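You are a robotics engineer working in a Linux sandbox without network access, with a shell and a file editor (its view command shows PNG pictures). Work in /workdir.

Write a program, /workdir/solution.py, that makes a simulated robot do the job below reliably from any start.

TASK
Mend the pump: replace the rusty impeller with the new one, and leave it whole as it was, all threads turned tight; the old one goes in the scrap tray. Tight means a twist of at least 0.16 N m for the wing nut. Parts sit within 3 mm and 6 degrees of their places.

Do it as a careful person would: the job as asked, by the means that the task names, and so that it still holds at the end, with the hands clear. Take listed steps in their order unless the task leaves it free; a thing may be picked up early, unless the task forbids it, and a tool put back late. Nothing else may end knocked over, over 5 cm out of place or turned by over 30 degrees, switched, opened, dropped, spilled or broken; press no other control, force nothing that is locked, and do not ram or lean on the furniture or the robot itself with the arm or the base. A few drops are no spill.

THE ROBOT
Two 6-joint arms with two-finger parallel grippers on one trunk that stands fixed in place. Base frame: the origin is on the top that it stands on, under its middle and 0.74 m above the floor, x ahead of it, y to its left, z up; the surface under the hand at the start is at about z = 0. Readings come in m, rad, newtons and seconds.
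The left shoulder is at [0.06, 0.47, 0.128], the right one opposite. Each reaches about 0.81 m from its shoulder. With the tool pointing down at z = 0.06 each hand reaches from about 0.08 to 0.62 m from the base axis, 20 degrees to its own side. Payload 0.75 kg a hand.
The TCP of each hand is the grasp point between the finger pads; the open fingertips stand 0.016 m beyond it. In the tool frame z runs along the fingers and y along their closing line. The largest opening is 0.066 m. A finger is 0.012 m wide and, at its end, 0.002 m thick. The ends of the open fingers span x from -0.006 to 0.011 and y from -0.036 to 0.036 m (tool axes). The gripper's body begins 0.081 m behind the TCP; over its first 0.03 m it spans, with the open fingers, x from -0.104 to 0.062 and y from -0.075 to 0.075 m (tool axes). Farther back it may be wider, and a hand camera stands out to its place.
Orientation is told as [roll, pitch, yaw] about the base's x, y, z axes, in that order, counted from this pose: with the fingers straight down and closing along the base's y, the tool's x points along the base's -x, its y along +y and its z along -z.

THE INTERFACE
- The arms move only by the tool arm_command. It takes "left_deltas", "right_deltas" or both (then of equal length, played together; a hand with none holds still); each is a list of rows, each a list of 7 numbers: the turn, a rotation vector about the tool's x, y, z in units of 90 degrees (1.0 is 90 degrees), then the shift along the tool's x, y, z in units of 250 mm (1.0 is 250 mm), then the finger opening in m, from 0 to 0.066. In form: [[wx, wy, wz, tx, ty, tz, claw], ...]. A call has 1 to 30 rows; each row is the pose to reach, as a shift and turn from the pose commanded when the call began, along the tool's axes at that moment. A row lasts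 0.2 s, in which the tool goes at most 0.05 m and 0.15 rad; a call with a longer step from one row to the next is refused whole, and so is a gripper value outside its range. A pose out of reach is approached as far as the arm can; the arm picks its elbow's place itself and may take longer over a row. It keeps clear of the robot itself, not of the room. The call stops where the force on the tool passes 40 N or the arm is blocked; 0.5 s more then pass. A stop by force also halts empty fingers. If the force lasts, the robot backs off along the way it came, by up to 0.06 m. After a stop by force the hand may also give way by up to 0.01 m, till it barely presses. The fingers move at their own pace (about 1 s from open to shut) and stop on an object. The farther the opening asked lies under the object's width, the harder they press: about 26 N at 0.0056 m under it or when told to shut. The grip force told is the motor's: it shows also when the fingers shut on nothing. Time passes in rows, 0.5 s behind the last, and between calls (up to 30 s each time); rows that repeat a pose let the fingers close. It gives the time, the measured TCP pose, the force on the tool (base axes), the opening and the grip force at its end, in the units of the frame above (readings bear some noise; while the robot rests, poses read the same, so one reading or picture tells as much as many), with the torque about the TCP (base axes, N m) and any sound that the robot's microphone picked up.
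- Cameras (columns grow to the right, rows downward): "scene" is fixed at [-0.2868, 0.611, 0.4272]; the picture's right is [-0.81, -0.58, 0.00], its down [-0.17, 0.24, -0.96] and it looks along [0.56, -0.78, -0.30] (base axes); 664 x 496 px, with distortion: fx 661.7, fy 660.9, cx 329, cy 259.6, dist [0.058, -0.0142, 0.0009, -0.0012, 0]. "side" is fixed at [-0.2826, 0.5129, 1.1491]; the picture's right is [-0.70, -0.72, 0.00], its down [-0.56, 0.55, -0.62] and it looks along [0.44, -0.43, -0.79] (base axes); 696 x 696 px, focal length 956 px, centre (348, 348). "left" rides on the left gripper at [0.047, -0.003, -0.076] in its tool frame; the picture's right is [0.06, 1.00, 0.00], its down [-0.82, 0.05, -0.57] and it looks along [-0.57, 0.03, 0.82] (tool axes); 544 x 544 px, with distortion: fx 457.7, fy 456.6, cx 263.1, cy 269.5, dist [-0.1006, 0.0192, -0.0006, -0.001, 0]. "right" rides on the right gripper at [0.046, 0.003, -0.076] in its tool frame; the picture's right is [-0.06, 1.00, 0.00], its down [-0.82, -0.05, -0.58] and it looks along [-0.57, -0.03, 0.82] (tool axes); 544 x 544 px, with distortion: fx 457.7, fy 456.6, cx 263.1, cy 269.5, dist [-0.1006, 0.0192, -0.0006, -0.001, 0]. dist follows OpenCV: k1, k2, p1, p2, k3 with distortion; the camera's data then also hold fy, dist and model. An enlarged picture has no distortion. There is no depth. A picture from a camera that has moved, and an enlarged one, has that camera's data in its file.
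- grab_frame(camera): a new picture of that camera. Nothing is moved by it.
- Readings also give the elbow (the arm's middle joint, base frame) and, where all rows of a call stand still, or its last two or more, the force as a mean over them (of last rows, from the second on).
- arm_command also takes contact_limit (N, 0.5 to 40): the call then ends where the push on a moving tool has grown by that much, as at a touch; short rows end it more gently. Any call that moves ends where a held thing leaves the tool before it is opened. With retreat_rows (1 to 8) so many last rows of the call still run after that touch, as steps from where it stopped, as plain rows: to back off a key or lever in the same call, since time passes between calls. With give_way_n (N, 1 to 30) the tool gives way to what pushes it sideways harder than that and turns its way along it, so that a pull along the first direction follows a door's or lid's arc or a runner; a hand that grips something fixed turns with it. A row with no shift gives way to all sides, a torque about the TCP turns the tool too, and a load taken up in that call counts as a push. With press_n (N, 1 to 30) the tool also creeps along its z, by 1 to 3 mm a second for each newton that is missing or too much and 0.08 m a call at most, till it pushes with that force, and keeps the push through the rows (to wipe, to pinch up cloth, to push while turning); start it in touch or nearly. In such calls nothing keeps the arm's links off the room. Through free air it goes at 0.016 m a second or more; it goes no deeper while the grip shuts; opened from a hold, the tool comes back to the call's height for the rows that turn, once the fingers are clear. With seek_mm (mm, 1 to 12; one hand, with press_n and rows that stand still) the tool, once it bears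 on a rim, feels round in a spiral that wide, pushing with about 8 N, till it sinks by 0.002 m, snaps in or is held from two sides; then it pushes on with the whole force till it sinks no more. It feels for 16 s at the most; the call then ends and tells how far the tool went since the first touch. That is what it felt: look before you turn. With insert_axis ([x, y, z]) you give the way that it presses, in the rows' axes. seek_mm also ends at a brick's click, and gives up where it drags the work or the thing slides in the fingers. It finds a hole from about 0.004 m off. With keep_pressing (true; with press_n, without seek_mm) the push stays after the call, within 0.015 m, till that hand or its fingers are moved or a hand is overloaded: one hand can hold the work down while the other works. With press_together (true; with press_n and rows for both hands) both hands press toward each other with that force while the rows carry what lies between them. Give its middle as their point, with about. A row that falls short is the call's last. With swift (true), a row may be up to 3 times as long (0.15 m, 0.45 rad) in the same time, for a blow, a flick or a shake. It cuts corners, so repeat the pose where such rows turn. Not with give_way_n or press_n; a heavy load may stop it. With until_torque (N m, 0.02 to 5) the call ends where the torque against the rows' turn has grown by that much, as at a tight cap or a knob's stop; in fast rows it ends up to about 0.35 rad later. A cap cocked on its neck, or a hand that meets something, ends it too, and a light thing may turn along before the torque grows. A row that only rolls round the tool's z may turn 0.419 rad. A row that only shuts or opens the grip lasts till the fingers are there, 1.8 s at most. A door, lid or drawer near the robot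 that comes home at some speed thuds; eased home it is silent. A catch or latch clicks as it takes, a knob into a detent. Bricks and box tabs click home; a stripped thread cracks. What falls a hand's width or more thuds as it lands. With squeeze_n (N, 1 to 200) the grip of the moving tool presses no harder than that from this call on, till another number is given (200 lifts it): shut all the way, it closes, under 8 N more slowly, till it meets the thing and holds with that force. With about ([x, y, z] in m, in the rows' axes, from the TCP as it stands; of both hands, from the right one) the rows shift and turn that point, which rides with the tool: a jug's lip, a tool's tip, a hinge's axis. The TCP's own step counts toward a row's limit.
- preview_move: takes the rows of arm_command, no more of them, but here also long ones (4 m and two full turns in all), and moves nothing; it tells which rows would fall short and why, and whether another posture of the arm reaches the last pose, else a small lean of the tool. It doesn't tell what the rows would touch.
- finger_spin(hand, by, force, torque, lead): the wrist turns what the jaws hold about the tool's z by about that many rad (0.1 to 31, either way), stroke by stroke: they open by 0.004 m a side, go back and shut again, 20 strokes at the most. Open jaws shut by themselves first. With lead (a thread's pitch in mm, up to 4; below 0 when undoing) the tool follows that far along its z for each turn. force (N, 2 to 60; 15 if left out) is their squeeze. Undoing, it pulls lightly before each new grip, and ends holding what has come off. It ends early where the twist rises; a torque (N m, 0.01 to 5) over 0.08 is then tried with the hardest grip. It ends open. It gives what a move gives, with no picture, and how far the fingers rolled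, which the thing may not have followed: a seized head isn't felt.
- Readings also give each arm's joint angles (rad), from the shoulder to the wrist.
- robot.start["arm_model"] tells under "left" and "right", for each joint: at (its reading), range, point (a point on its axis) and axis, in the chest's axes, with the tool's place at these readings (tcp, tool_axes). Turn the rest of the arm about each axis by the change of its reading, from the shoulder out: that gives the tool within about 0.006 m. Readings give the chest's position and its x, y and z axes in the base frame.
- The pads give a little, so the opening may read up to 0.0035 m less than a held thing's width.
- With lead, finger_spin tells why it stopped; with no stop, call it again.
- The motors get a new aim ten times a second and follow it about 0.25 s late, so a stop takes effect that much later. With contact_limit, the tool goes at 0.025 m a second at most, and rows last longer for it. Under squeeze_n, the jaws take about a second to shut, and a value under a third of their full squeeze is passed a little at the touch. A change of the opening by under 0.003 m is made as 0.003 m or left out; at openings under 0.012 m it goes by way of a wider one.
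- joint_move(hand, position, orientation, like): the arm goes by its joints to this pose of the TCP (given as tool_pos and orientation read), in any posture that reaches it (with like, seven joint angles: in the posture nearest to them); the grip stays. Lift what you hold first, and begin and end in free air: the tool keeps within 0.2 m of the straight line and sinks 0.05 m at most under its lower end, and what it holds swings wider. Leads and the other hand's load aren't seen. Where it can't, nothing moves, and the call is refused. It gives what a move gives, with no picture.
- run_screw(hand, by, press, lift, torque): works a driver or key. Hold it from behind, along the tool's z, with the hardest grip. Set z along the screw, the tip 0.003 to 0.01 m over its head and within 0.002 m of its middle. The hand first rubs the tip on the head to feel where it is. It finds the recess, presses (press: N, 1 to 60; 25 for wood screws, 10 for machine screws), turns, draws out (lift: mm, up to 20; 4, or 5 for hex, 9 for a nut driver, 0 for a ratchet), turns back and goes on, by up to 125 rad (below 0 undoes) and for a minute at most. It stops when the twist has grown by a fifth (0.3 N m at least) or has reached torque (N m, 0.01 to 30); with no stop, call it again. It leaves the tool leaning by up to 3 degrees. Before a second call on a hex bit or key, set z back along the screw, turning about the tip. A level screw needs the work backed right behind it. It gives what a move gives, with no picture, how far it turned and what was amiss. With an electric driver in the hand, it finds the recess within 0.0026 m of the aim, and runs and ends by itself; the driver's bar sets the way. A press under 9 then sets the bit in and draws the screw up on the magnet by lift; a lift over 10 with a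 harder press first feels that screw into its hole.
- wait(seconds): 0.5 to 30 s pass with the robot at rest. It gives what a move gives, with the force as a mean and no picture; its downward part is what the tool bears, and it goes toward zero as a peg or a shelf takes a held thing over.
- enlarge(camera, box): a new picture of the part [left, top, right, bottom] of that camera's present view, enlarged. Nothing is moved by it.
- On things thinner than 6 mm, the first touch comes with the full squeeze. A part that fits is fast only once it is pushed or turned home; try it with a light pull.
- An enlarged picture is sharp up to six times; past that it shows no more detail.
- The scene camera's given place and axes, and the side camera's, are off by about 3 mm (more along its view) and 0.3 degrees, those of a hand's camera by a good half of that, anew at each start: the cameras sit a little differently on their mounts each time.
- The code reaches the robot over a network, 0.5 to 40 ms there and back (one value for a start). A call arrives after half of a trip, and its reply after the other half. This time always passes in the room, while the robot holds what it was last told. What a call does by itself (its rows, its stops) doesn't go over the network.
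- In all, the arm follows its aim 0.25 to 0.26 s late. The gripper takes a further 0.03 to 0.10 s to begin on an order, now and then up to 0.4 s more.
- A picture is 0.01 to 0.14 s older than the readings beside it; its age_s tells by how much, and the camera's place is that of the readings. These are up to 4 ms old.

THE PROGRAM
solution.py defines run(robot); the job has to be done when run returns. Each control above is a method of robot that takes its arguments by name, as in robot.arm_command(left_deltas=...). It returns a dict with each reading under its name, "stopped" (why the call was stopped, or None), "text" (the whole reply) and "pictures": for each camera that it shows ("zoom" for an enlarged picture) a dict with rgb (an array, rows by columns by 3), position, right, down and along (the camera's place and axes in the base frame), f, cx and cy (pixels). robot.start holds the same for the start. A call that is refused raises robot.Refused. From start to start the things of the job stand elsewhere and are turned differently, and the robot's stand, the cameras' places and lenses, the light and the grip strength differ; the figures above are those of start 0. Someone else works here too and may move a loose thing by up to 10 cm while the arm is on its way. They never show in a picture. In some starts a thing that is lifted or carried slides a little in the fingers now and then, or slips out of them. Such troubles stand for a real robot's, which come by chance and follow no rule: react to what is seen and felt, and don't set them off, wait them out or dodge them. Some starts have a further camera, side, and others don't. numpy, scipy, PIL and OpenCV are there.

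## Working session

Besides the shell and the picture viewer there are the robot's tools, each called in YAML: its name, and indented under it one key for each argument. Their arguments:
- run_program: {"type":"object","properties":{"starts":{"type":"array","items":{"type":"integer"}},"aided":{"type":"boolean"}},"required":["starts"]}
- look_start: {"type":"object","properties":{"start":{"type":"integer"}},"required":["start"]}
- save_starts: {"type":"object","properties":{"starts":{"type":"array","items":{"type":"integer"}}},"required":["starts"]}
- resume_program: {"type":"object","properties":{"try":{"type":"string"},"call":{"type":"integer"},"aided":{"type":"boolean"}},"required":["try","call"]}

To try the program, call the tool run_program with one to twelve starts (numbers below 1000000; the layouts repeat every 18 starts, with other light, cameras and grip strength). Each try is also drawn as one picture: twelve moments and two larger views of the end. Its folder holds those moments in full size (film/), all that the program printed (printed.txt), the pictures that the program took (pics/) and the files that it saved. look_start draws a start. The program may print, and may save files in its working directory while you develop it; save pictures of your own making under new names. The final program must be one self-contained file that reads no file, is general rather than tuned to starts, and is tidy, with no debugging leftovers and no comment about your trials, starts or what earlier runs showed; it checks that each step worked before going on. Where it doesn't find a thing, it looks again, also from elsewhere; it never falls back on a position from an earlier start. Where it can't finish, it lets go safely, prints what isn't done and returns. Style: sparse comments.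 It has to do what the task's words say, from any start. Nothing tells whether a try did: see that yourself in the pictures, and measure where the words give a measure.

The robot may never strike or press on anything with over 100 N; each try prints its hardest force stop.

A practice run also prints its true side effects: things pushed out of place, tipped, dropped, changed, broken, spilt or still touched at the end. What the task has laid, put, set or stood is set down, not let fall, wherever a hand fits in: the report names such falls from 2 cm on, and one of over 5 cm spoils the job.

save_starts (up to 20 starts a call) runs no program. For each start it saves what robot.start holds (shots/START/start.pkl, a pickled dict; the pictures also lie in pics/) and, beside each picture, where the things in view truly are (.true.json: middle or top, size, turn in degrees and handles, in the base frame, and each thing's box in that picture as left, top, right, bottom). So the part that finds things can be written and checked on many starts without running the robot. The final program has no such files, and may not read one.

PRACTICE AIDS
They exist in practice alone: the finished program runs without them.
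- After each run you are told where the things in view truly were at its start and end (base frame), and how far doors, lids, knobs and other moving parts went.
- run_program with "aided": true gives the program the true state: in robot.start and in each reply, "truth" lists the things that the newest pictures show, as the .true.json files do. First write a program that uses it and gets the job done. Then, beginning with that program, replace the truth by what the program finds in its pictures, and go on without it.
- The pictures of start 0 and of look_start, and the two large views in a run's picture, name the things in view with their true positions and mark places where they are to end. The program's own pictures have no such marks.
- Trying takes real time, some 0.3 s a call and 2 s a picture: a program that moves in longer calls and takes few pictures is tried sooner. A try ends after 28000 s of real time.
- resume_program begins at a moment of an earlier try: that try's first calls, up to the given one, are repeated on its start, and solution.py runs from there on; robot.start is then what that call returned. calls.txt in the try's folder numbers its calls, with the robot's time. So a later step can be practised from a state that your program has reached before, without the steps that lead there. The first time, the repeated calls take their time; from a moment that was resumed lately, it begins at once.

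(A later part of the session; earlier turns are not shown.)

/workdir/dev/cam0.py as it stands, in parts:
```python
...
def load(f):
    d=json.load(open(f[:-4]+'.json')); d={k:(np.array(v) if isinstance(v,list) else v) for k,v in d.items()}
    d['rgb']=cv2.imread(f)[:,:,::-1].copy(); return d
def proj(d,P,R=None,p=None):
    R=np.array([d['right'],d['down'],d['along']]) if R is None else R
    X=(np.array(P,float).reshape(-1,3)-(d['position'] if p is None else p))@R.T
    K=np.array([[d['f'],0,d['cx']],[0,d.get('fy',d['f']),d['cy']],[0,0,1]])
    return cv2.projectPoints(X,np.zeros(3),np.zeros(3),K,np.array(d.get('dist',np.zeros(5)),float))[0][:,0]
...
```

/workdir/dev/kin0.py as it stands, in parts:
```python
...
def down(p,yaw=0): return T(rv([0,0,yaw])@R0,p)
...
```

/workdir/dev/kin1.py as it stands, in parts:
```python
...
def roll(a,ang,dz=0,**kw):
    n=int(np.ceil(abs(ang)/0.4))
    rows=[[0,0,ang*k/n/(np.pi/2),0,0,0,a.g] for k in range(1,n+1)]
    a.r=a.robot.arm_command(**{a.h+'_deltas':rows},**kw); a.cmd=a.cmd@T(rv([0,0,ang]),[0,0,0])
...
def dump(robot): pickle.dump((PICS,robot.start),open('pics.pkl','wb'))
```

View /workdir/v/a.png

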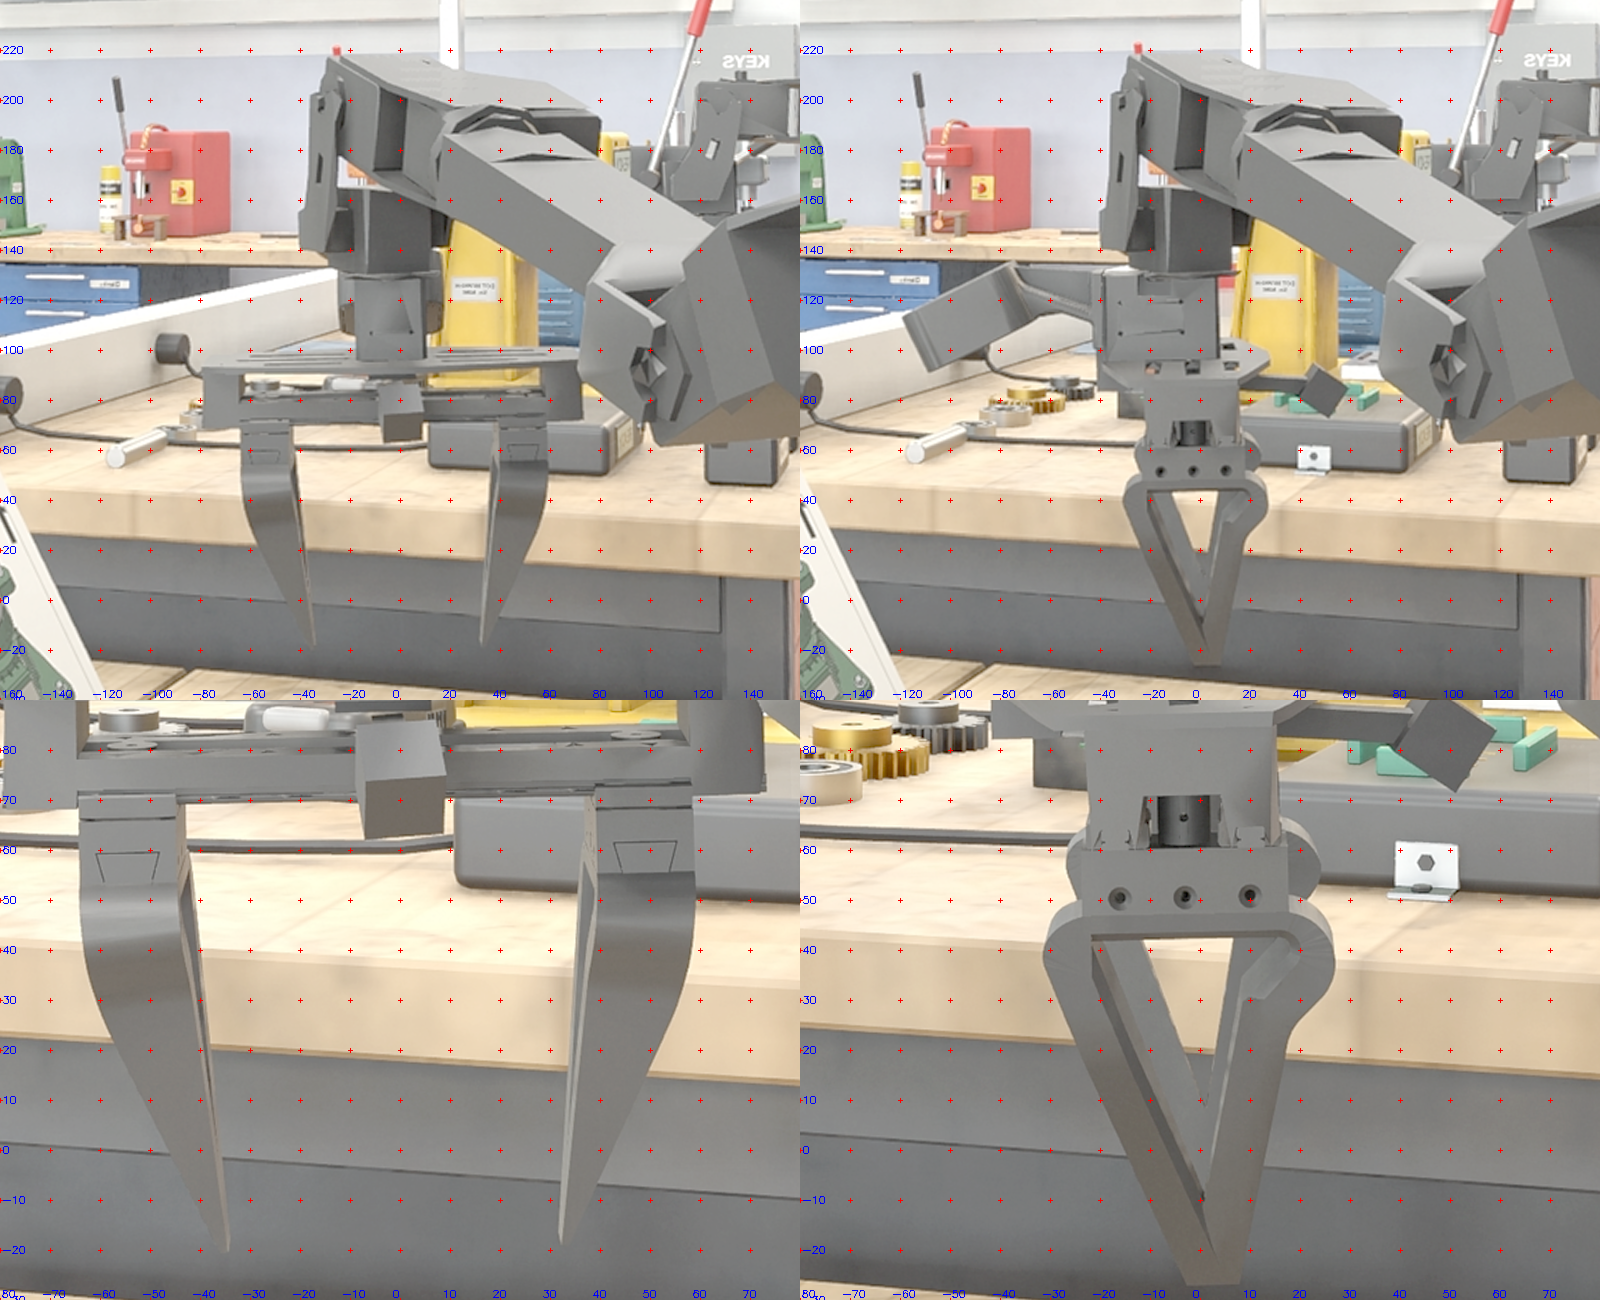

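```bash
cd /workdir; mkdir -p src; cat > src/a_head.py <<'E'
"""Replace a pump's impeller.

Every part has a small mesh model whose edges are fitted to the pictures. The same fits calibrate
the arms, whose readings are some millimetres and degrees off, and show how a part sits in the fingers.
"""
import cv2
import numpy as np
from scipy.spatial.transform import Rotation

MM = 1e-3
DEG = np.pi / 180
DOWN = np.diag([-1.0, 1.0, -1.0])


class Trouble(Exception):
    """A step could not be done."""


# ---------------------------------------------------------------- poses

def rot(vector):
    return cv2.Rodrigues(np.asarray(vector, float))[0]


def rotvec(R):
    return Rotation.from_matrix(R[:3, :3]).as_rotvec()


def frame(p=(0, 0, 0), R=np.eye(3)):
    M = np.eye(4)
    M[:3, :3], M[:3, 3] = R, p
    return M


def upright(p, yaw=0.0):
    return frame(p, rot([0, 0, yaw]))


def pointing_down(p, yaw=0.0):
    return frame(p, rot([0, 0, yaw]) @ DOWN)


def inv(M):
    return frame(-M[:3, :3].T @ M[:3, 3], M[:3, :3].T)


def carry(M, points):
    return np.asarray(points) @ M[:3, :3].T + M[:3, 3]


def nudge(M, d):
    """M shifted by d[:3] and turned by d[3:] about its own origin, in the parent's axes."""
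    return frame(M[:3, 3] + d[:3], rot(d[3:]) @ M[:3, :3])


def lift(M, height):
    return nudge(M, np.array([0, 0, height, 0, 0, 0]))


def gap(A, B):
    """The nudge that takes B to A."""
    return np.r_[A[:3, 3] - B[:3, 3], rotvec(A[:3, :3] @ B[:3, :3].T)]


def heading(M):
    """Turn about the vertical, of an upright part or of a hand that points down."""
    return np.arctan2(-M[0, 1], M[1, 1])


def lean(M):
    return np.arccos(np.clip(M[2, 2], -1, 1))


def wrap(angle, period=2 * np.pi):
    return (angle + period / 2) % period - period / 2


def unit(v):
    return v / np.maximum(np.linalg.norm(v, axis=-1, keepdims=True), 1e-12)


E
cat > src/b_mesh.py <<'E'
# ---------------------------------------------------------------- part models (mm)

def lathe(profile, at=(0, 0), n=32, phase=0.0):
    a = np.arange(n) * 2 * np.pi / n + phase
    return np.array([np.c_[at[0] + r * np.cos(a), at[1] + r * np.sin(a), np.full(n, z)] for r, z in profile])


def prism(*layers):
    """Stack of (outline, height), closed at both ends."""
    rings = [np.c_[outline, np.full(len(outline), z)] for outline, z in layers]
    return np.array([rings[0] * 0 + rings[0].mean(0)] + rings + [rings[-1] * 0 + rings[-1].mean(0)])


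def rounded(half_x, half_y, radius, at=(0, 0)):
    a = np.linspace(0, np.pi / 2, 6)
    corner = np.c_[half_x - radius + radius * np.cos(a), half_y - radius + radius * np.sin(a)]
    half = np.vstack([corner, corner[::-1] * [-1, 1]])
    return np.vstack([half, -half]) + at


def turned(solid, angle):
    return solid @ rot([0, 0, angle]).T


class Model:
    """Triangles of some lofted solids, and points along all their edges."""

    def __init__(self, solids, step, period=2 * np.pi):
        self.period = period
        faces, edges, normals, base = [], [], [], 0
        for solid in solids:
            m, n = solid.shape[:2]
            k = base + np.arange(m * n).reshape(m, n)
            k1 = np.roll(k, -1, 1)
            beside = np.roll(solid, -1, 1)
            area = np.cross(beside[1:] - solid[:-1], solid[1:] - beside[:-1])
            outward = unit(area) * np.sign(np.sum(area * (solid[:-1] + beside[1:] - 2 * solid.mean((0, 1)))))
            faces += [np.stack([k[:-1], k1[:-1], k1[1:]], -1), np.stack([k[:-1], k1[1:], k[1:]], -1)]
            edges += [np.stack([k[1:-1], k1[1:-1]], -1), np.stack([k[:-1], k[1:]], -1)]
            normals += [np.stack([outward[:-1], outward[1:]], 2), np.stack([np.roll(outward, 1, 1), outward], 2)]
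            base += m * n
        self.vertices = np.vstack([s.reshape(-1, 3) for s in solids]) * MM
        corners = self.vertices[np.vstack([f.reshape(-1, 3) for f in faces])]
        area = np.cross(corners[:, 1] - corners[:, 0], corners[:, 2] - corners[:, 0])
        self.triangles = corners[np.linalg.norm(area, axis=1) > 1e-10]
        edges = np.vstack([e.reshape(-1, 2) for e in edges])
        normals = np.vstack([x.reshape(-1, 2, 3) for x in normals])
        bend = np.sum(normals[:, 0] * normals[:, 1], 1)
        span = self.vertices[edges[:, 1]] - self.vertices[edges[:, 0]]
        length = np.linalg.norm(span, axis=1) * (bend < 0.9999)
        count = np.diff(np.floor(np.r_[0, np.cumsum(length)] / (step * MM))).astype(int)
        which = np.repeat(np.arange(len(edges)), count)
        self.ends = edges[which]
        self.along = np.concatenate([(np.arange(c) + 0.5) / c for c in count if c])
        self.points = self.vertices[self.ends[:, 0]] + self.along[:, None] * span[which]
        self.tangents = unit(span[which])
        self.normals = normals[which]
        self.sharp = bend[which] < np.cos(32 * DEG)


E
cat > src/d_vision.py <<'E'
# ---------------------------------------------------------------- pictures

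class View:
    """A picture, the camera's pose, and what is known to stand in the way."""

    def __init__(self, picture, pose=None):
        self.rgb = np.ascontiguousarray(picture["rgb"], np.uint8)
        axes = np.array([picture["right"], picture["down"], picture["along"]]).T
        self.pose = frame(picture["position"], Rotation.from_matrix(axes).as_matrix()) if pose is None else pose
        self.focal = np.array([picture["f"], picture.get("fy", picture["f"])])
        self.centre = np.array([picture["cx"], picture["cy"]])
        self.dist = np.array(picture.get("dist", np.zeros(5)), float)
        self.size = np.array(self.rgb.shape[1::-1])
        self.blockers = []
        self.lab = cv2.cvtColor(cv2.GaussianBlur(self.rgb.astype(np.float32) / 255, (0, 0), 0.8), cv2.COLOR_RGB2Lab)
        tones = np.dstack([20 * np.sqrt(self.lab[..., 0] + 4), 2 * cv2.GaussianBlur(self.lab[..., 1:], (0, 0), 0.8)])
        gx, gy = (cv2.Sobel(tones, cv2.CV_32F, *d, scale=1 / 8) for d in ((1, 0), (0, 1)))
        self.tensor = np.dstack([(gx * gx).sum(2), (gx * gy).sum(2), (gy * gy).sum(2)])
        self.maps = {}

    def project(self, points):
        X = (points - self.pose[:3, 3]) @ self.pose[:3, :3]
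        depth = np.maximum(X[..., 2], 1e-3)
        x, y = np.clip(X[..., 0] / depth, -1.2, 1.2), np.clip(X[..., 1] / depth, -1.2, 1.2)
        k1, k2, p1, p2, k3 = self.dist
        r2 = x * x + y * y
        s = 1 + r2 * (k1 + r2 * (k2 + r2 * k3))
        return np.stack([x * s + 2 * p1 * x * y + p2 * (r2 + 2 * x * x),
                         y * s + 2 * p2 * x * y + p1 * (r2 + 2 * y * y)], -1) * self.focal + self.centre

    def inside(self, uv, margin=3):
        return np.all((uv > margin) & (uv < self.size - 1 - margin), -1)

    def scale(self, point):
        """Pixels per metre at this point."""
        return self.focal[0] / max((point - self.pose[:3, 3]) @ self.pose[:3, 2], 0.02)

    def hidden(self, points, things, slack=0.7 * MM):
        eye = self.pose[:3, 3]
        rays = (points - eye).astype(np.float32)
        limit = 1 + slack / np.linalg.norm(rays, axis=1, keepdims=True)
        out = np.zeros(len(points), bool)
        for model, pose in things:
            corners = carry(pose, model.triangles) - eye
            sides = np.cross(np.roll(corners, 1, 1), np.roll(corners, 2, 1))
            volume = np.sum(sides[:, 0] * corners[:, 0], 1)
            keep = np.abs(volume) > 1e-13
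            sides = (sides[keep] / volume[keep, None, None]).astype(np.float32)
            for i in range(0, len(rays), 128):
                a, b, c = (rays[i:i + 128] @ sides[:, j].T for j in range(3))
                out[i:i + 128] |= np.any((np.minimum(np.minimum(a, b), c) >= 0) & (a + b + c > limit[i:i + 128]), 1)
        return out

    def outline(self, model, pose, whole=False):
        """Indices of the model's edge points that show, and a weight for each."""
        points = carry(pose, model.points)
        normals = model.normals @ pose[:3, :3].T
        facing = np.einsum("nkj,nj->nk", normals, self.pose[:3, 3] - points) > 0
        contour = facing[:, 0] != facing[:, 1]
        shown = contour | (model.sharp & facing[:, 0])
        if not whole:
            shown &= self.inside(self.project(points))
        index = np.flatnonzero(shown)
        raised = points[index] + 0.15 * MM * unit(normals[index].sum(1))
        index = index[~self.hidden(raised, [(model, pose)] + ([] if whole else self.blockers))]
        return index, np.where(contour[index], 1.0, 0.6)

    def edge_lines(self, model, pose, index):
        points = carry(pose, model.points[index])
        uv = self.project(points)
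        along = unit(self.project(points + 0.2 * MM * model.tangents[index] @ pose[:3, :3].T) - uv)
        return points, uv, along[:, ::-1] * [1, -1]

    @staticmethod
    def edginess(tensor, nx, ny):
        across = np.maximum(tensor[..., 0] * nx * nx + 2 * tensor[..., 1] * nx * ny + tensor[..., 2] * ny * ny, 0)
        return np.sqrt(across), (across / (tensor[..., 0] + tensor[..., 2] + 0.3)) ** 3

    def edge_maps(self, reach):
        """For each of twelve directions: how much more edge lies within reach pixels than is usual there."""
        if reach not in self.maps:
            maps = []
            for a in np.arange(12) * np.pi / 12:
                strength, aligned = self.edginess(self.tensor, np.float32(np.cos(a)), np.float32(np.sin(a)))
                near = cv2.dilate(aligned * strength / (strength + 5), np.ones((2 * reach - 1,) * 2, np.uint8))
                near = cv2.GaussianBlur(near, (0, 0), 0.6 * reach)
                maps.append(near - 0.5 * cv2.blur(near, (10 * reach + 1,) * 2))
            self.maps[reach] = np.array(maps)
        return self.maps[reach]

    def nearest_edges(self, uv, normal, reach):
        """Offset along each normal to the likeliest edge, and that edge's quality."""
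        steps = np.arange(-np.ceil(reach) - 1, np.ceil(reach) + 1.1, 0.5)
        grid = (uv[:, None] + steps[:, None] * normal[:, None]).astype(np.float32)
        tensor = cv2.remap(self.tensor, grid[..., 0], grid[..., 1], cv2.INTER_CUBIC)
        strength, aligned = self.edginess(tensor, normal[:, :1], normal[:, 1:])
        before, at, after = strength[:, :-2], strength[:, 1:-1], strength[:, 2:]
        quality = aligned[:, 1:-1] * at / (at + 4) * (at >= before) * (at > after)
        offset = steps[1:-1] + 0.25 * (after - before) / np.maximum(2 * at - before - after, 1e-6)
        best = np.argmax(quality * np.exp(-(steps[1:-1] / reach) ** 2), 1)
        rows = np.arange(len(uv))
        quality = quality[rows, best]
        return np.where(quality > 0, offset[rows, best], 0), quality


class Fit:
    """A model's pose, refined on a picture's edges. The prior is a pose and a spread for each of its six nudges."""

    def __init__(self, view, model, pose, prior, spread, reaches=(6, 4, 3, 2, 1.5, 1.5)):
        self.pose, self.score, self.share, self.information = pose, 0.0, 0.0, np.zeros((6, 6))
        stiffness = np.diag(1 / np.asarray(spread, float) ** 2)
        for i, reach in enumerate(reaches):
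            if i % 3 == 0:
                index, weight = view.outline(model, self.pose)
                if len(index) < 20:
                    return
            points, uv, normal = view.edge_lines(model, self.pose, index)
            offset, quality = view.nearest_edges(uv, normal, reach)
            pull = np.stack([np.sum((view.project(points + 1e-5 * e) - uv) * normal, 1) for e in np.eye(3)], 1) / 1e-5
            J = np.c_[pull, np.cross(points - self.pose[:3, 3], pull)]
            back = gap(prior, self.pose)
            if reach > 2:
                back[5] = wrap(back[5], model.period)
            else:
                back[5] = wrap(back[5], model.period)
            step = np.zeros(6)
            for _ in range(4):
                w = weight * quality / (1 + ((offset - J @ step) / (0.5 * reach)) ** 2) ** 2 / 4
                self.information = J.T @ (J * w[:, None])
                step = np.linalg.solve(self.information + stiffness, J.T @ (w * offset) + stiffness @ back)
            self.pose = nudge(self.pose, step)
        miss = offset - J @ step
        self.score = np.sum(weight * quality * np.exp(-(miss / 1.2) ** 2)) / weight.sum()
        self.share = len(index) / max(len(view.outline(model, self.pose, whole=True)[0]), 1)
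        self.count = len(index)


def locate(view, model, prior, reach, spread, turn=0.0, tries=5):
    """Best fit within reach (x, y, z) and turn of the prior pose."""
    scale = view.scale(prior[:3, 3])
    pixels = int(np.clip(round(scale * max(reach) / 9), 2, 6))
    step = 1.6 * pixels / scale
    axes = [np.linspace(-r, r, 2 * int(round(r / (step * s))) + 1) if r > step * s / 2 else [0.0]
            for r, s in zip(reach, (1, 1, 2))]
    shifts = np.stack(np.meshgrid(*axes), -1).reshape(-1, 3)
    radius = np.percentile(np.linalg.norm(model.points[:, :2], axis=1), 80)
    turn = min(turn, model.period / 2)
    count = int(round(turn * radius / step))
    maps = view.edge_maps(pixels)
    found = []
    for angle in np.arange(-count, count + 1) * turn / (count + 0.5):
        pose = frame(prior[:3, 3], prior[:3, :3] @ rot([0, 0, angle]))
        index, weight = view.outline(model, pose)
        if len(index) < 20:
            continue
        index, weight = index[::len(index) // 200 + 1], weight[::len(index) // 200 + 1]
        points, _, normal = view.edge_lines(model, pose, index)
        bins = np.round(np.arctan2(normal[:, 1], normal[:, 0]) * 12 / np.pi).astype(int) % 12
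        uv = np.clip(np.round(view.project((points + shifts[:, None]).astype(np.float32))), 0, view.size - 1).astype(int)
        score = maps[bins, uv[..., 1], uv[..., 0]] @ weight / weight.sum()
        found += [(score[i], frame(pose[:3, 3] + shifts[i], pose[:3, :3])) for i in np.argsort(-score)[:20]]
    starts = [prior]
    for _, pose in sorted(found, key=lambda f: -f[0]):
        if len(starts) <= tries and all(np.linalg.norm(gap(pose, s) * [1, 1, 0.5, 0, 0, radius]) > 1.5 * step for s in starts):
            starts.append(pose)
    fits = [Fit(view, model, s, prior, spread, (2 * pixels, 1.4 * pixels, pixels + 1, 3, 2, 1.5)) for s in starts]
    best = max(fits, key=lambda f: f.score)
    return Fit(view, model, best.pose, prior, spread, (3, 2, 1.5, 1.5))


E
cat > dev/geo.py <<'E'
G=dict(px=55,py=60,pr=10,pz=6,bx=44,by=49,wr=7,wz=7.2,mr=40,mz=58,tx=56,ty=20,tz0=16,tz1=50,hr=44,hz0=68,hz1=96,
 lw=11,ly=69,lr=7,lz0=84,oy=-26,oz=82,orad=10.5,ox=80,ox2=88,ohex=13,ob=7,ox3=104,
 cz0=96.3,cz1=102,cc=1.0,nr=15,ni=11.5,nz=126,nc=1.0,br=16,bz0=120,bz1=123,
 ur=8.3,uz=12,uc=0.8,ui=4.3,wt=1.7,w0x=7,w0z=2,w1x=14,w1z=7.5,w2x=19.5,w2z=15,w3z=19.5,w4x=16,w4z=22,w5x=11.3,w5z=20.3,w6x=6.5,w6z=12,
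 fa0=-2,fb0=8,fz0=16,fi0=0,fo0=1.5,fa1=-24,fb1=18,fi1=3.8,fo1=20)
def body(g):
    g=type('g',(),g)
    along_x=lambda s:s[...,[2,0,1]]
    S=[prism((rounded(g.px,g.py,g.pr),0),(rounded(g.px,g.py,g.pr),g.pz)),
       lathe([(0,5),(g.mr,5),(g.mr,g.mz),(25,g.mz),(25,g.hz0)]),
       prism((rounded(10,g.ty,2,(10-g.tx,0)),g.tz0),(rounded(10,g.ty,2,(10-g.tx,0)),g.tz1)),
       lathe([(0,g.hz0),(g.hr,g.hz0),(g.hr,g.hz1),(0,g.hz1)],n=48),
       along_x(lathe([(0,20),(g.orad,20),(g.orad,g.ox+1)],(g.oy,g.oz),24)),
       along_x(lathe([(0,g.ox),(g.ohex,g.ox),(g.ohex,g.ox2),(0,g.ox2)],(g.oy,g.oz),6,g.__dict__.get('ph',0))),
       along_x(lathe([(g.ob,g.ox2-1),(g.ob,g.ox3),(0,g.ox3)],(g.oy,g.oz),24))]
    for s in (1,-1):
        o=rounded(g.lw,17,g.lr,(0,s*(g.ly-17))); S.append(prism((o,g.lz0),(o,g.hz1-.2)))
        for t in (1,-1): S.append(lathe([(g.wr,5),(g.wr,g.wz),(0,g.wz)],(t*g.bx,s*g.by),20))
    return S
def cover(g):
    g=type('g',(),g)
    S=[lathe([(0,g.cz0),(44,g.cz0),(44,g.cz1-g.cc),(44-g.cc,g.cz1),(0,g.cz1)],n=48),
       lathe([(g.nr,100),(g.nr,g.nz-g.nc),(g.nr-g.nc,g.nz),(g.ni,g.nz),(g.ni,100)]),
       lathe([(14,g.bz0-1),(g.br,g.bz0+1),(g.br,g.bz1-1),(14,g.bz1+1)])]
    for s in (1,-1):
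        o=rounded(g.lw,17,g.lr,(0,s*(g.ly-17))); o2=rounded(g.lw-g.cc,17-g.cc,g.lr-g.cc,(0,s*(g.ly-17))); S.append(prism((o,g.cz0),(o,g.cz1-g.cc),(o2,g.cz1-.05)))
    return S
def nut(g):
    g=type('g',(),g)
    w=np.array([(g.w0x,g.w0z),(g.w1x,g.w1z),(g.w2x,g.w2z),(g.w2x,g.w3z),(g.w4x,g.w4z),(g.w5x,g.w5z),(g.w6x,g.w6z)])
    W=prism((w,-g.wt),(w,g.wt))[...,[0,2,1]]
    return [lathe([(g.ui,0),(g.ur,0),(g.ur,g.uz-g.uc),(g.ur-g.uc,g.uz),(g.ui,g.uz),(g.ui,0)],n=24),W,turned(W,np.pi)]
def closed(g): return body(g)+cover(g)+[s+[0,y,g['cz1']] for s in nut(g) for y in (58,-58)]
def fingers(g,w):
    g=type('g',(),g); h=w*500
    box=lambda a,b,i,o:np.array([(a,h+i),(b,h+i),(b,h+o),(a,h+o)])
    F=prism((box(g.fa0,g.fb0,g.fi0,g.fo0),g.fz0),(box(g.fa1,g.fb1,g.fi1,g.fo1),-28),(box(-31,30,6,27),-45),(box(-25,25,7,27),-70))
    return [F,F*[1,-1,1]]
E
cat > dev/L.py <<'E'
import pickle,glob,time,json,sys,os
for _f in ('src/a_head.py','src/b_mesh.py','src/d_vision.py','dev/geo.py'): exec(open('/workdir/'+_f).read())
np.set_printoptions(linewidth=200,suppress=True,precision=3)
def tool(r,h): return frame(r[h+'_tool_pos'],Rotation.from_euler('xyz',r[h+'_orientation']).as_matrix()@DOWN)
def overlay(view,items,s=2,box=None):
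    im=cv2.resize(view.rgb[:,:,::-1],None,fx=s,fy=s,interpolation=cv2.INTER_CUBIC)
    for k,(m,p) in enumerate(items):
        b=view.blockers; view.blockers=[x for x in b if x[0] is not m]
        idx,w=view.outline(m,p); view.blockers=b
        for (u,v),ww in zip(view.project(carry(p,m.points[idx])),w):
            cv2.circle(im,(int(((u+.5)*s-.5)*16),int(((v+.5)*s-.5)*16)),14,[(0,0,255),(255,0,255),(0,255,0),(255,255,0)][k%4] if ww==1 else (255,80,0),-1,cv2.LINE_AA,4)
    return im if box is None else im[box[1]*s:box[3]*s,box[0]*s:box[2]*s]
def sheet(ims,cols,f='v/a.png',size=None):
    if size: ims=[cv2.resize(i,(size,int(size*i.shape[0]/i.shape[1])),interpolation=cv2.INTER_AREA) for i in ims]
    H=max(i.shape[0] for i in ims); W=max(i.shape[1] for i in ims)
    ims=[cv2.copyMakeBorder(i,0,H-i.shape[0],0,W-i.shape[1],0) for i in ims]
    while len(ims)%cols: ims.append(ims[0]*0)
    cv2.imwrite('/workdir/'+f,np.vstack([np.hstack(ims[i:i+cols]) for i in range(0,len(ims),cols)]))
def things(t): return t['things'] if isinstance(t,dict) else t
E
cat > dev/t1.py <<'E'
exec(open('dev/L.py').read())
M=Model(closed(G),2.0); print(len(M.triangles),len(M.points))
out=[];ims=[]
for s in (0,1,7):
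    L,st=pickle.load(open(f'runs/008_start{s}/pics.pkl','rb'))
    P=[t['centre'] for t in things(st['truth']) if t['name']=='pump cover'][0]
    for i,l in enumerate(L):
        if l['tag']!='view': continue
        t0=time.time(); v=View(l['pic']); F=Model(fingers(G,l['r'][l['h']+'_width']),2); Tl=tool(l['r'],l['h']); v.blockers=[(F,Tl)]
        pr=upright([P[0],P[1],0]); c=frame([0,0,0.1]); 
        Mc=Model([x-[0,0,100] for x in closed(G)],2.0) if not out else Mc
        f=locate(v,Mc,pr@c,(.02,.02,.012),[.02,.02,.02,.1,.1,.1])
        f=Fit(v,Mc,f.pose,pr@c,[.02,.02,.02,.1,.1,.1],(12,9,6,4,3,2,1.5))
        print(s,i,l['h'],'%.2f %.2f'%(f.score,f.share),gap(f.pose,pr@c)*[1e3,1e3,1e3,57.3,57.3,57.3],'%.1f'%(time.time()-t0))
        out.append((s,i,f.pose@inv(c),f.score))
        if s==0 and i%6==0: ims.append(overlay(v,[(Mc,f.pose),(F,Tl)]))
pickle.dump(out,open('dev/fits1.pkl','wb')); sheet(ims[:4],2,size=800)
E
python3 dev/t1.py > dev/t1.out; awk 'NR%4==1' dev/t1.out
```

```text
2824 8261
0 7 left 0.27 0.92 [-5.485 -7.18  -1.953 -3.21   0.954  2.256] 0.5
0 11 left 0.31 0.93 [-1.467 -9.498  2.378 -2.269 -0.508  2.466] 0.4
0 15 left 0.30 1.00 [-6.446 -8.202  0.613 -1.964  0.948  2.823] 0.9
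0 19 left 0.27 0.87 [-2.804 -7.796 -3.361 -2.526 -0.881  1.805] 0.6
0 27 right 0.28 0.86 [ 3.709 -6.381  0.324 -1.548 -0.98  -2.834] 0.7
0 31 right 0.29 0.86 [ 4.388 -8.954  1.007 -2.009  1.037 -1.869] 0.7
0 35 right 0.36 0.98 [ 0.752 -8.902  1.933 -0.967  0.014 -3.211] 0.7
0 39 right 0.32 0.91 [ 4.987 -7.377  1.726 -2.893 -0.995 -3.948] 0.9
0 43 right 0.14 0.96 [ 8.52  -0.688 -8.999 -0.851  0.25  -3.493] 0.7
1 7 left 0.35 0.97 [-4.369 -4.27   6.609 -1.51   0.601 -1.599] 0.7
1 11 left 0.59 0.99 [-5.285 -3.671  8.461 -1.364  0.661 -1.669] 0.6
1 15 left 0.32 0.96 [-10.342  -4.61    1.271  -0.692   1.478  -0.471] 0.6
1 19 left 0.35 1.00 [-8.504 -4.951  5.131 -1.349  1.628 -1.077] 0.8
1 27 right 0.28 0.97 [-4.294 -1.242  3.363 -0.729  1.709 -0.294] 0.8
1 31 right 0.32 0.94 [ 0.964 -2.515  6.435  1.24   1.177  0.371] 0.5
1 35 right 0.31 1.00 [-4.616 -1.195  3.123 -0.926  1.385  0.021] 0.8
1 39 right 0.31 1.00 [-5.626  0.048  3.817 -0.944  2.773  1.23 ] 0.7
1 43 right 42.25 0.85 [-1.884 -1.115  3.063  1.905  2.509  0.542] 0.7
7 7 left 0.26 0.94 [-3.723 -3.96   0.094 -2.92   1.29   3.089] 0.7
7 11 left 0.30 0.98 [-1.286 -4.987  4.184 -1.264  0.075  3.794] 0.7
7 15 left 0.28 1.00 [ 2.966 -2.375  9.673 -2.202  0.012  3.49 ] 0.6
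7 19 left 0.27 1.00 [-0.164 -7.857  4.328  0.164  1.48   3.078] 0.7
7 27 right 0.21 0.96 [-1.853  0.798 -3.57  -1.232  2.463 -4.091] 0.7
7 31 right 0.33 0.99 [-4.29  -0.345  1.695  0.591  2.526 -1.107] 0.7
7 35 right 0.35 0.95 [-4.356  0.528  2.41   0.7    2.041 -1.704] 0.7
7 39 right 0.20 0.98 [-5.173  2.208  3.992 -1.     1.201 -1.13 ] 0.8
7 43 right 0.15 1.00 [-2.733 -0.181 -8.051  3.013 -1.144 -6.212] 0.8
```

View /workdir/v/a.png

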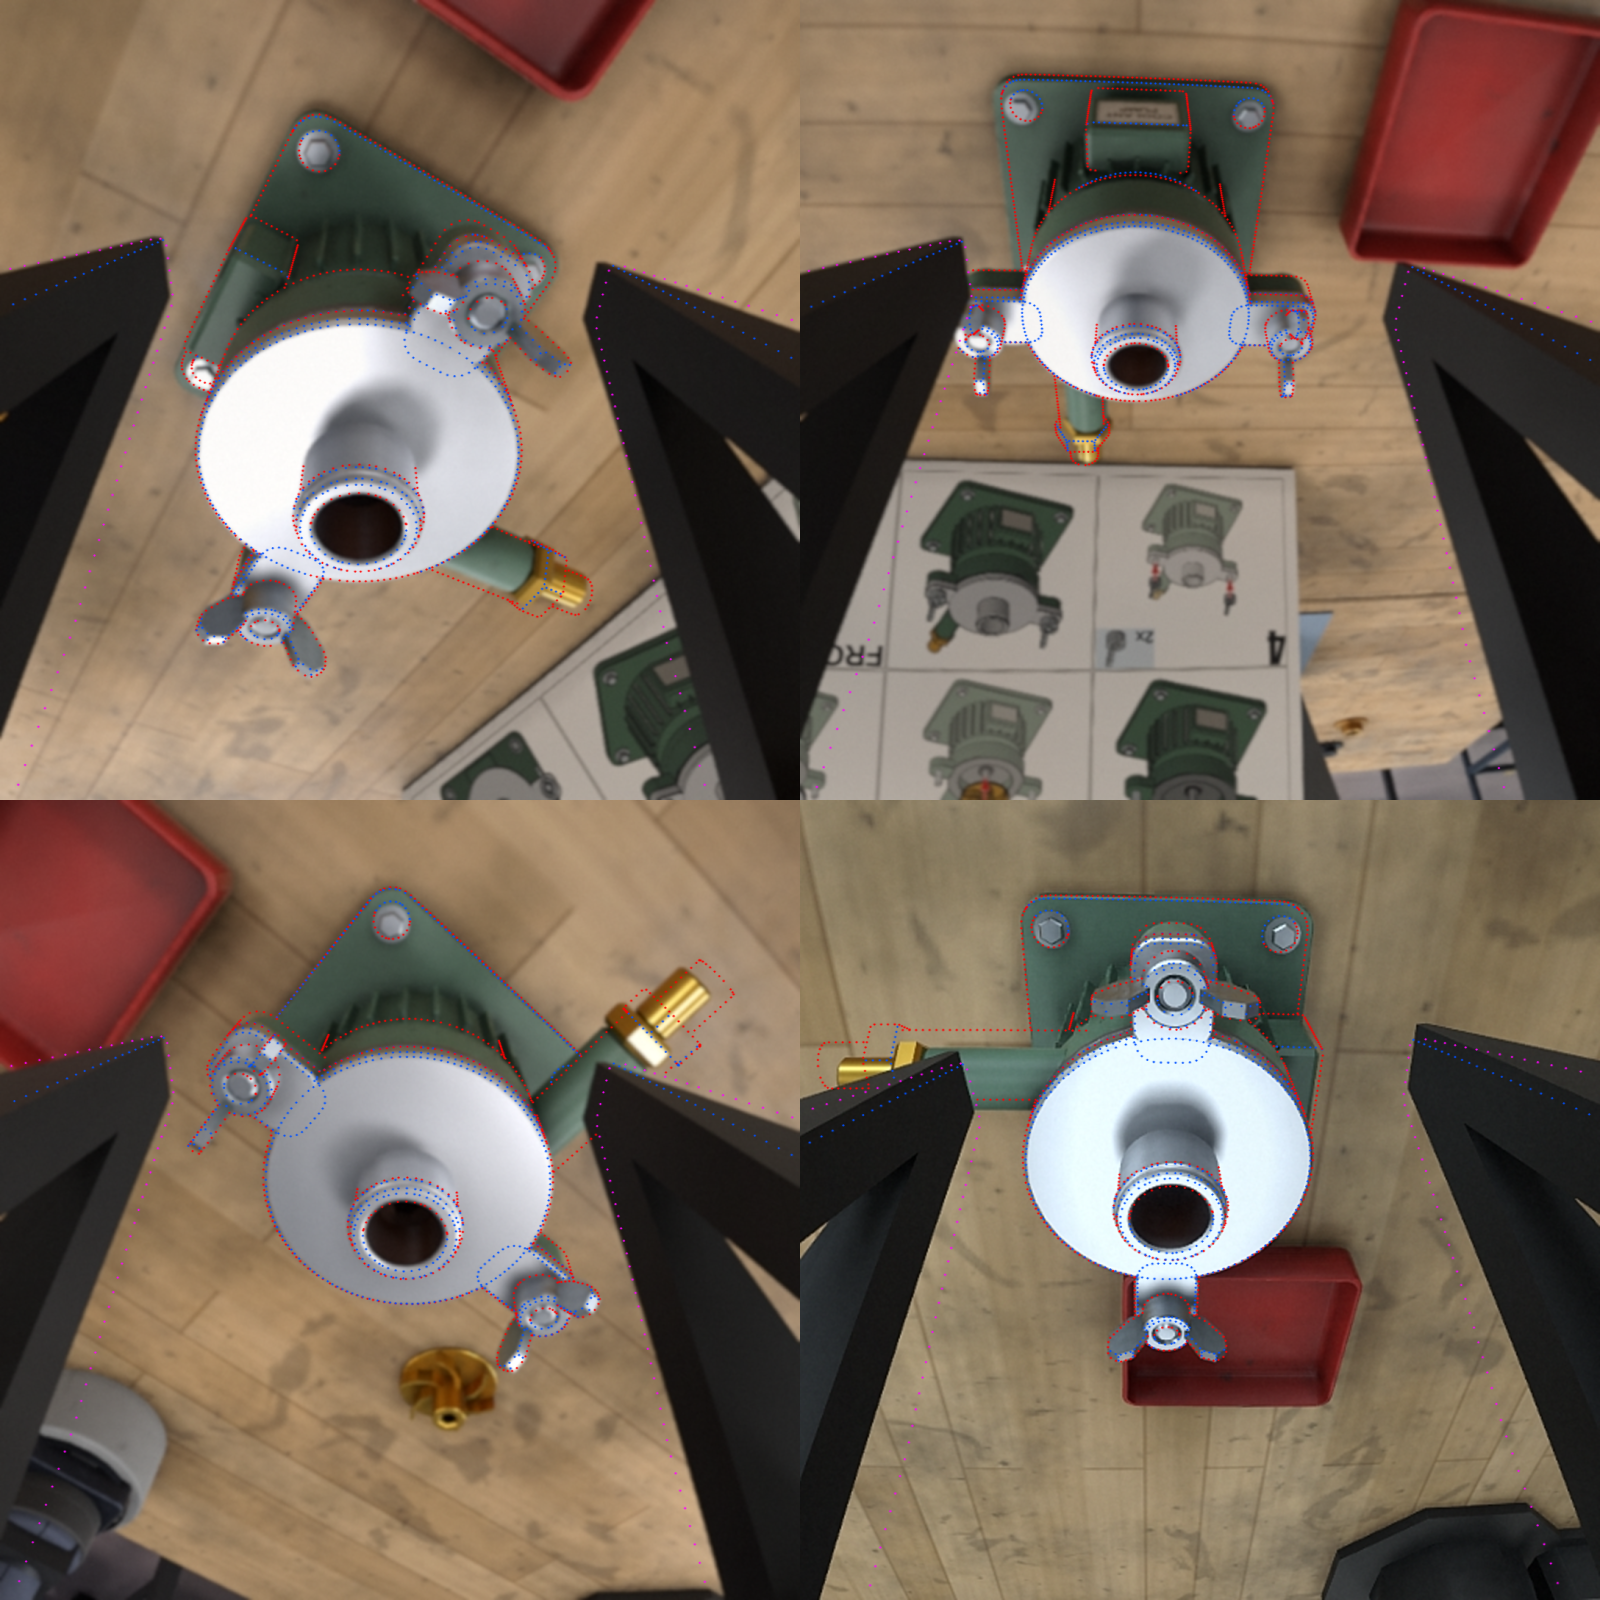

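```bash
cd /workdir; python3 - <<'E'
s=open('src/d_vision.py').read()
s=s.replace("cv2.INTER_CUBIC)","cv2.INTER_LINEAR)")
s=s.replace("""            if reach > 2:
                back[5] = wrap(back[5], model.period)
            else:
                back[5] = wrap(back[5], model.period)
""","")
open('src/d_vision.py','w').write(s)
s=open('dev/geo.py').read()
a=s.index('def cover'); b=s.index('def nut')
s=s[:a]+'''def eared(radius,half,reach,corner):
    a0=np.arccos(half/radius); a=np.linspace(-a0,a0,21)
    side=np.vstack([radius*np.c_[np.cos(a),np.sin(a)],rounded(half,reach,corner)[:12]])
    return np.vstack([side,-side])
def cover(g):
    g=type('g',(),g)
    o=eared(44,g.cw,g.cy,g.cr); o2=eared(44-g.cc,g.cw-g.cc,g.cy-g.cc,g.cr-g.cc)
    return [prism((o,g.cz0),(o,102-g.cc),(o2,102)),
       lathe([(g.nr,100),(g.nr,g.bz0),(g.br,g.bz0+g.br-g.nr),(g.br,g.bz1-g.br+g.nr),(g.nr,g.bz1),(g.nr,g.nz-g.nc),(g.nr-g.nc,g.nz),(g.ni,g.nz),(g.ni,100)])]
'''+s[b:]
s=s.replace("G=dict(","G=dict(cw=11,cy=69,cr=7,").replace("oy=-26","oy=-22").replace("ox=80,ox2=88","ox=78,ox2=85").replace("ox3=104","ox3=100").replace("bz0=120,bz1=123","bz0=119,bz1=123.5")
s+='''
if os.path.exists('/workdir/dev/G.json'): G.update(json.load(open('/workdir/dev/G.json')))
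def bundle(build,obs,free,step,reaches,spread,save=True):
    """obs: list of [view,pose,args]; refines G[free] and the poses"""
    for reach in reaches:
        H=np.zeros((len(free),)*2); b=np.zeros(len(free)); keep=[]; cache={}; sc=[]
        for o in obs:
            v,pose,args=o[:3]
            if args not in cache:
                m=Model(build(G,*args),step); dV=[]
                for k in free:
                    g=dict(G); g[k]+=0.01; V=np.vstack([s.reshape(-1,3) for s in build(g,*args)])*MM-m.vertices
                    dV.append((V[m.ends[:,0]]*(1-m.along[:,None])+V[m.ends[:,1]]*m.along[:,None])/0.01)
                cache[args]=(m,np.array(dV))
            m,dV=cache[args]
            idx,wt=v.outline(m,pose); pts,uv,nrm=v.edge_lines(m,pose,idx); off,q=v.nearest_edges(uv,nrm,reach)
            pull=np.stack([np.sum((v.project(pts+1e-5*e)-uv)*nrm,1) for e in np.eye(3)],1)/1e-5
            J=np.c_[pull,np.cross(pts-pose[:3,3],pull)]; Jg=np.einsum('knj,nj->nk',dV[:,idx]@pose[:3,:3].T,pull)
            w=wt*q/(1+(off/(0.6*reach))**2)**2; sc.append(np.sum(wt*q*np.exp(-(off/1.2)**2))/wt.sum())
            S=np.diag(1/np.array(spread)**2); A=J.T@(J*w[:,None])+S; B=J.T@(Jg*w[:,None]); c=J.T@(w*off)+(S@gap(o[3],pose) if len(o)>3 else 0)
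            Ai=np.linalg.inv(A); H+=Jg.T@(Jg*w[:,None])-B.T@Ai@B; b+=Jg.T@(w*off)-B.T@Ai@c; keep.append((Ai,B,c))
        d=np.linalg.solve(H+np.eye(len(free))*2,b)
        for k,x in zip(free,d): G[k]+=x
        for o,(Ai,B,c) in zip(obs,keep): o[1]=nudge(o[1],Ai@(c-B@d))
    print('score %.3f'%np.mean(sc),' '.join('%s=%.2f'%(k,G[k]) for k in free))
    if save: json.dump(G,open('/workdir/dev/G.json','w'))
'''
open('dev/geo.py','w').write(s)
E
cat > dev/t2.py <<'E'
exec(open('dev/L.py').read())
D={s:pickle.load(open(f'runs/008_start{s}/pics.pkl','rb'))[0] for s in (0,1,7)}
obs=[]
for s in D:
    for l in D[s]:
        if l['tag']=='park':
            T=tool(l['r'],l['h']); obs.append([View(l['pic']),T,(l['r'][l['h']+'_width'],),T])
for s in range(18):
    st=pickle.load(open(f'shots/{s}/start.pkl','rb'))
    for h in ('left','right'): T=tool(st,h); obs.append([View(st['pictures'][h]),T,(.066,),T])
G.update(fa1=-20,fb1=18)
bundle(fingers,obs,'fa0 fb0 fz0 fi0 fo0 fa1 fb1 fi1 fo1'.split(),1.0,[30,30,20,20,14,14,10,10,7,7,5,5,4,4,3,3,2,2,2],[.002]*3+[.002]*3)
print(np.std([gap(o[1],o[3]) for o in obs],0)*1e3,np.mean([gap(o[1],o[3]) for o in obs],0)*1e3)
for o in obs[:12]: print(o[2],gap(o[1],o[3])*1e3)
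sheet([overlay(o[0],[(Model(fingers(G,*o[2]),1),o[1])]) for o in obs[:3]],3,size=530)
E
python3 dev/t2.py
```

```text
score 0.654 fa0=-2.97 fb0=7.35 fz0=25.08 fi0=0.11 fo0=0.12 fa1=-21.70 fb1=22.92 fi1=5.25 fo1=5.44
[1.322 1.061 2.573 1.936 3.728 4.41 ] [-1.435  0.119  8.498 -0.091 -0.181 -0.355]
(0.066,) [-0.596 -0.61   6.453 -0.996  2.332 -2.615]
(0.04,) [ -0.331  -1.277   6.131   1.292 -10.366  -2.479]
(0.0161,) [ 0.297 -1.204  1.427 -1.666 -6.19   0.046]
(0.0657,) [ 0.165 -1.642  6.371 -1.513  1.875 -2.043]
(0.066,) [-4.002 -1.063 10.152  1.71   3.502  2.648]
(0.04,) [-3.27   0.225  9.811 -0.999 -3.534  7.034]
(0.0161,) [-2.322  0.13   5.736  0.765 -5.145  0.718]
(0.0657,) [-3.171  0.125 10.365  1.607  3.195  2.877]
(0.066,) [-2.659  1.451 10.524 -4.488  2.266 -1.29 ]
(0.04,) [-2.765  1.386  9.819  2.283 -8.696 -6.78 ]
(0.016,) [-2.356  1.051  7.074 -2.399 -4.811  0.767]
(0.0656,) [-2.853  1.107 11.311 -4.005  2.355 -2.256]
```

View /workdir/v/a.png

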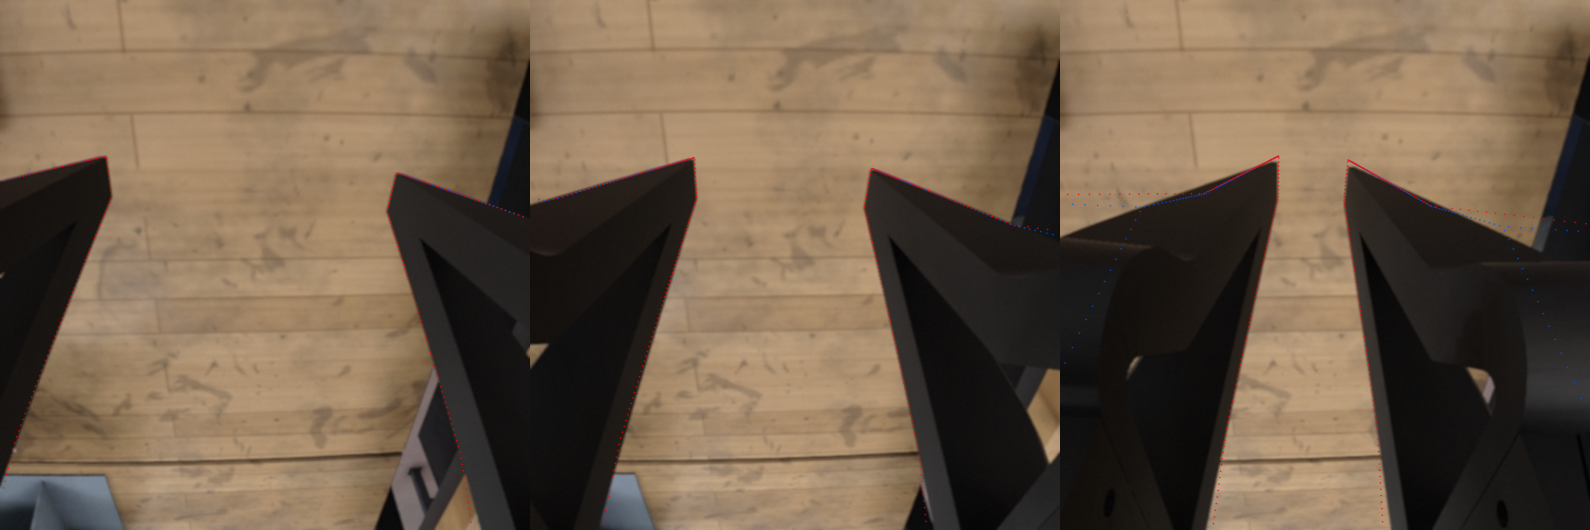

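```bash
cd /workdir; rm dev/G.json; python3 - <<'E'
s=open('src/b_mesh.py').read()
s=s.replace("def __init__(self, solids, step, period=2 * np.pi):","def __init__(self, solids, step, period=2 * np.pi, creases=True):").replace("self.sharp = bend[which] < np.cos(32 * DEG)","self.sharp = (bend[which] < np.cos(32 * DEG)) & creases")
open('src/b_mesh.py','w').write(s)
s=open('dev/geo.py').read()
s=s.replace("m=Model(build(G,*args),step)","m=Model(build(G,*args),step,creases=build is not fingers)")
s=s.replace("(box(-31,30,6,27),-45),(box(-25,25,7,27),-70))","(box(g.fa2,g.fb2,g.fi2,g.fo2),-45))").replace("G=dict(","G=dict(fa2=-28,fb2=28,fi2=6,fo2=27,")
open('dev/geo.py','w').write(s)
s=open('dev/t2.py').read()
s=s.replace("'fa0 fb0 fz0 fi0 fo0 fa1 fb1 fi1 fo1'","'fa0 fb0 fi0 fo0 fa1 fb1 fi1 fo1 fb2 fo2'").replace("[.002]*3+[.002]*3","[.0002]*3+[.0001]*3").replace("Model(fingers(G,*o[2]),1)","Model(fingers(G,*o[2]),1,creases=False)")
open('dev/t2.py','w').write(s)
E
python3 dev/t2.py
```

```text
score 0.500 fa0=-1.39 fb0=8.57 fi0=0.23 fo0=2.00 fa1=-16.90 fb1=16.84 fi1=4.44 fo1=22.77 fb2=27.93 fo2=27.40
[1.232 0.955 0.809 0.009 0.005 0.019] [ 0.     0.086  0.063 -0.001  0.     0.001]
(0.066,) [ 0.605 -0.47  -1.318  0.005  0.004 -0.017]
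(0.04,) [ 0.971 -0.988 -0.463  0.011  0.005 -0.022]
(0.0161,) [ 0.755 -1.147 -0.061  0.009  0.011 -0.01 ]
(0.0657,) [ 0.931 -1.048 -0.235  0.016  0.005 -0.043]
(0.066,) [-2.482 -1.048  0.251 -0.003 -0.001  0.009]
(0.04,) [-1.419  0.21   0.177  0.001 -0.004  0.015]
(0.0161,) [-0.851  0.144 -0.608 -0.005 -0.001  0.011]
(0.0657,) [-1.655  0.15   0.438 -0.007 -0.002  0.02 ]
(0.066,) [-1.051  1.449  0.59  -0.011  0.001  0.026]
(0.04,) [-0.816  1.386  0.445 -0.006 -0.004  0.009]
(0.016,) [-0.588  1.037 -0.071 -0.016  0.001  0.011]
(0.0656,) [-1.112  1.005  0.969 -0.006 -0.003  0.021]
```

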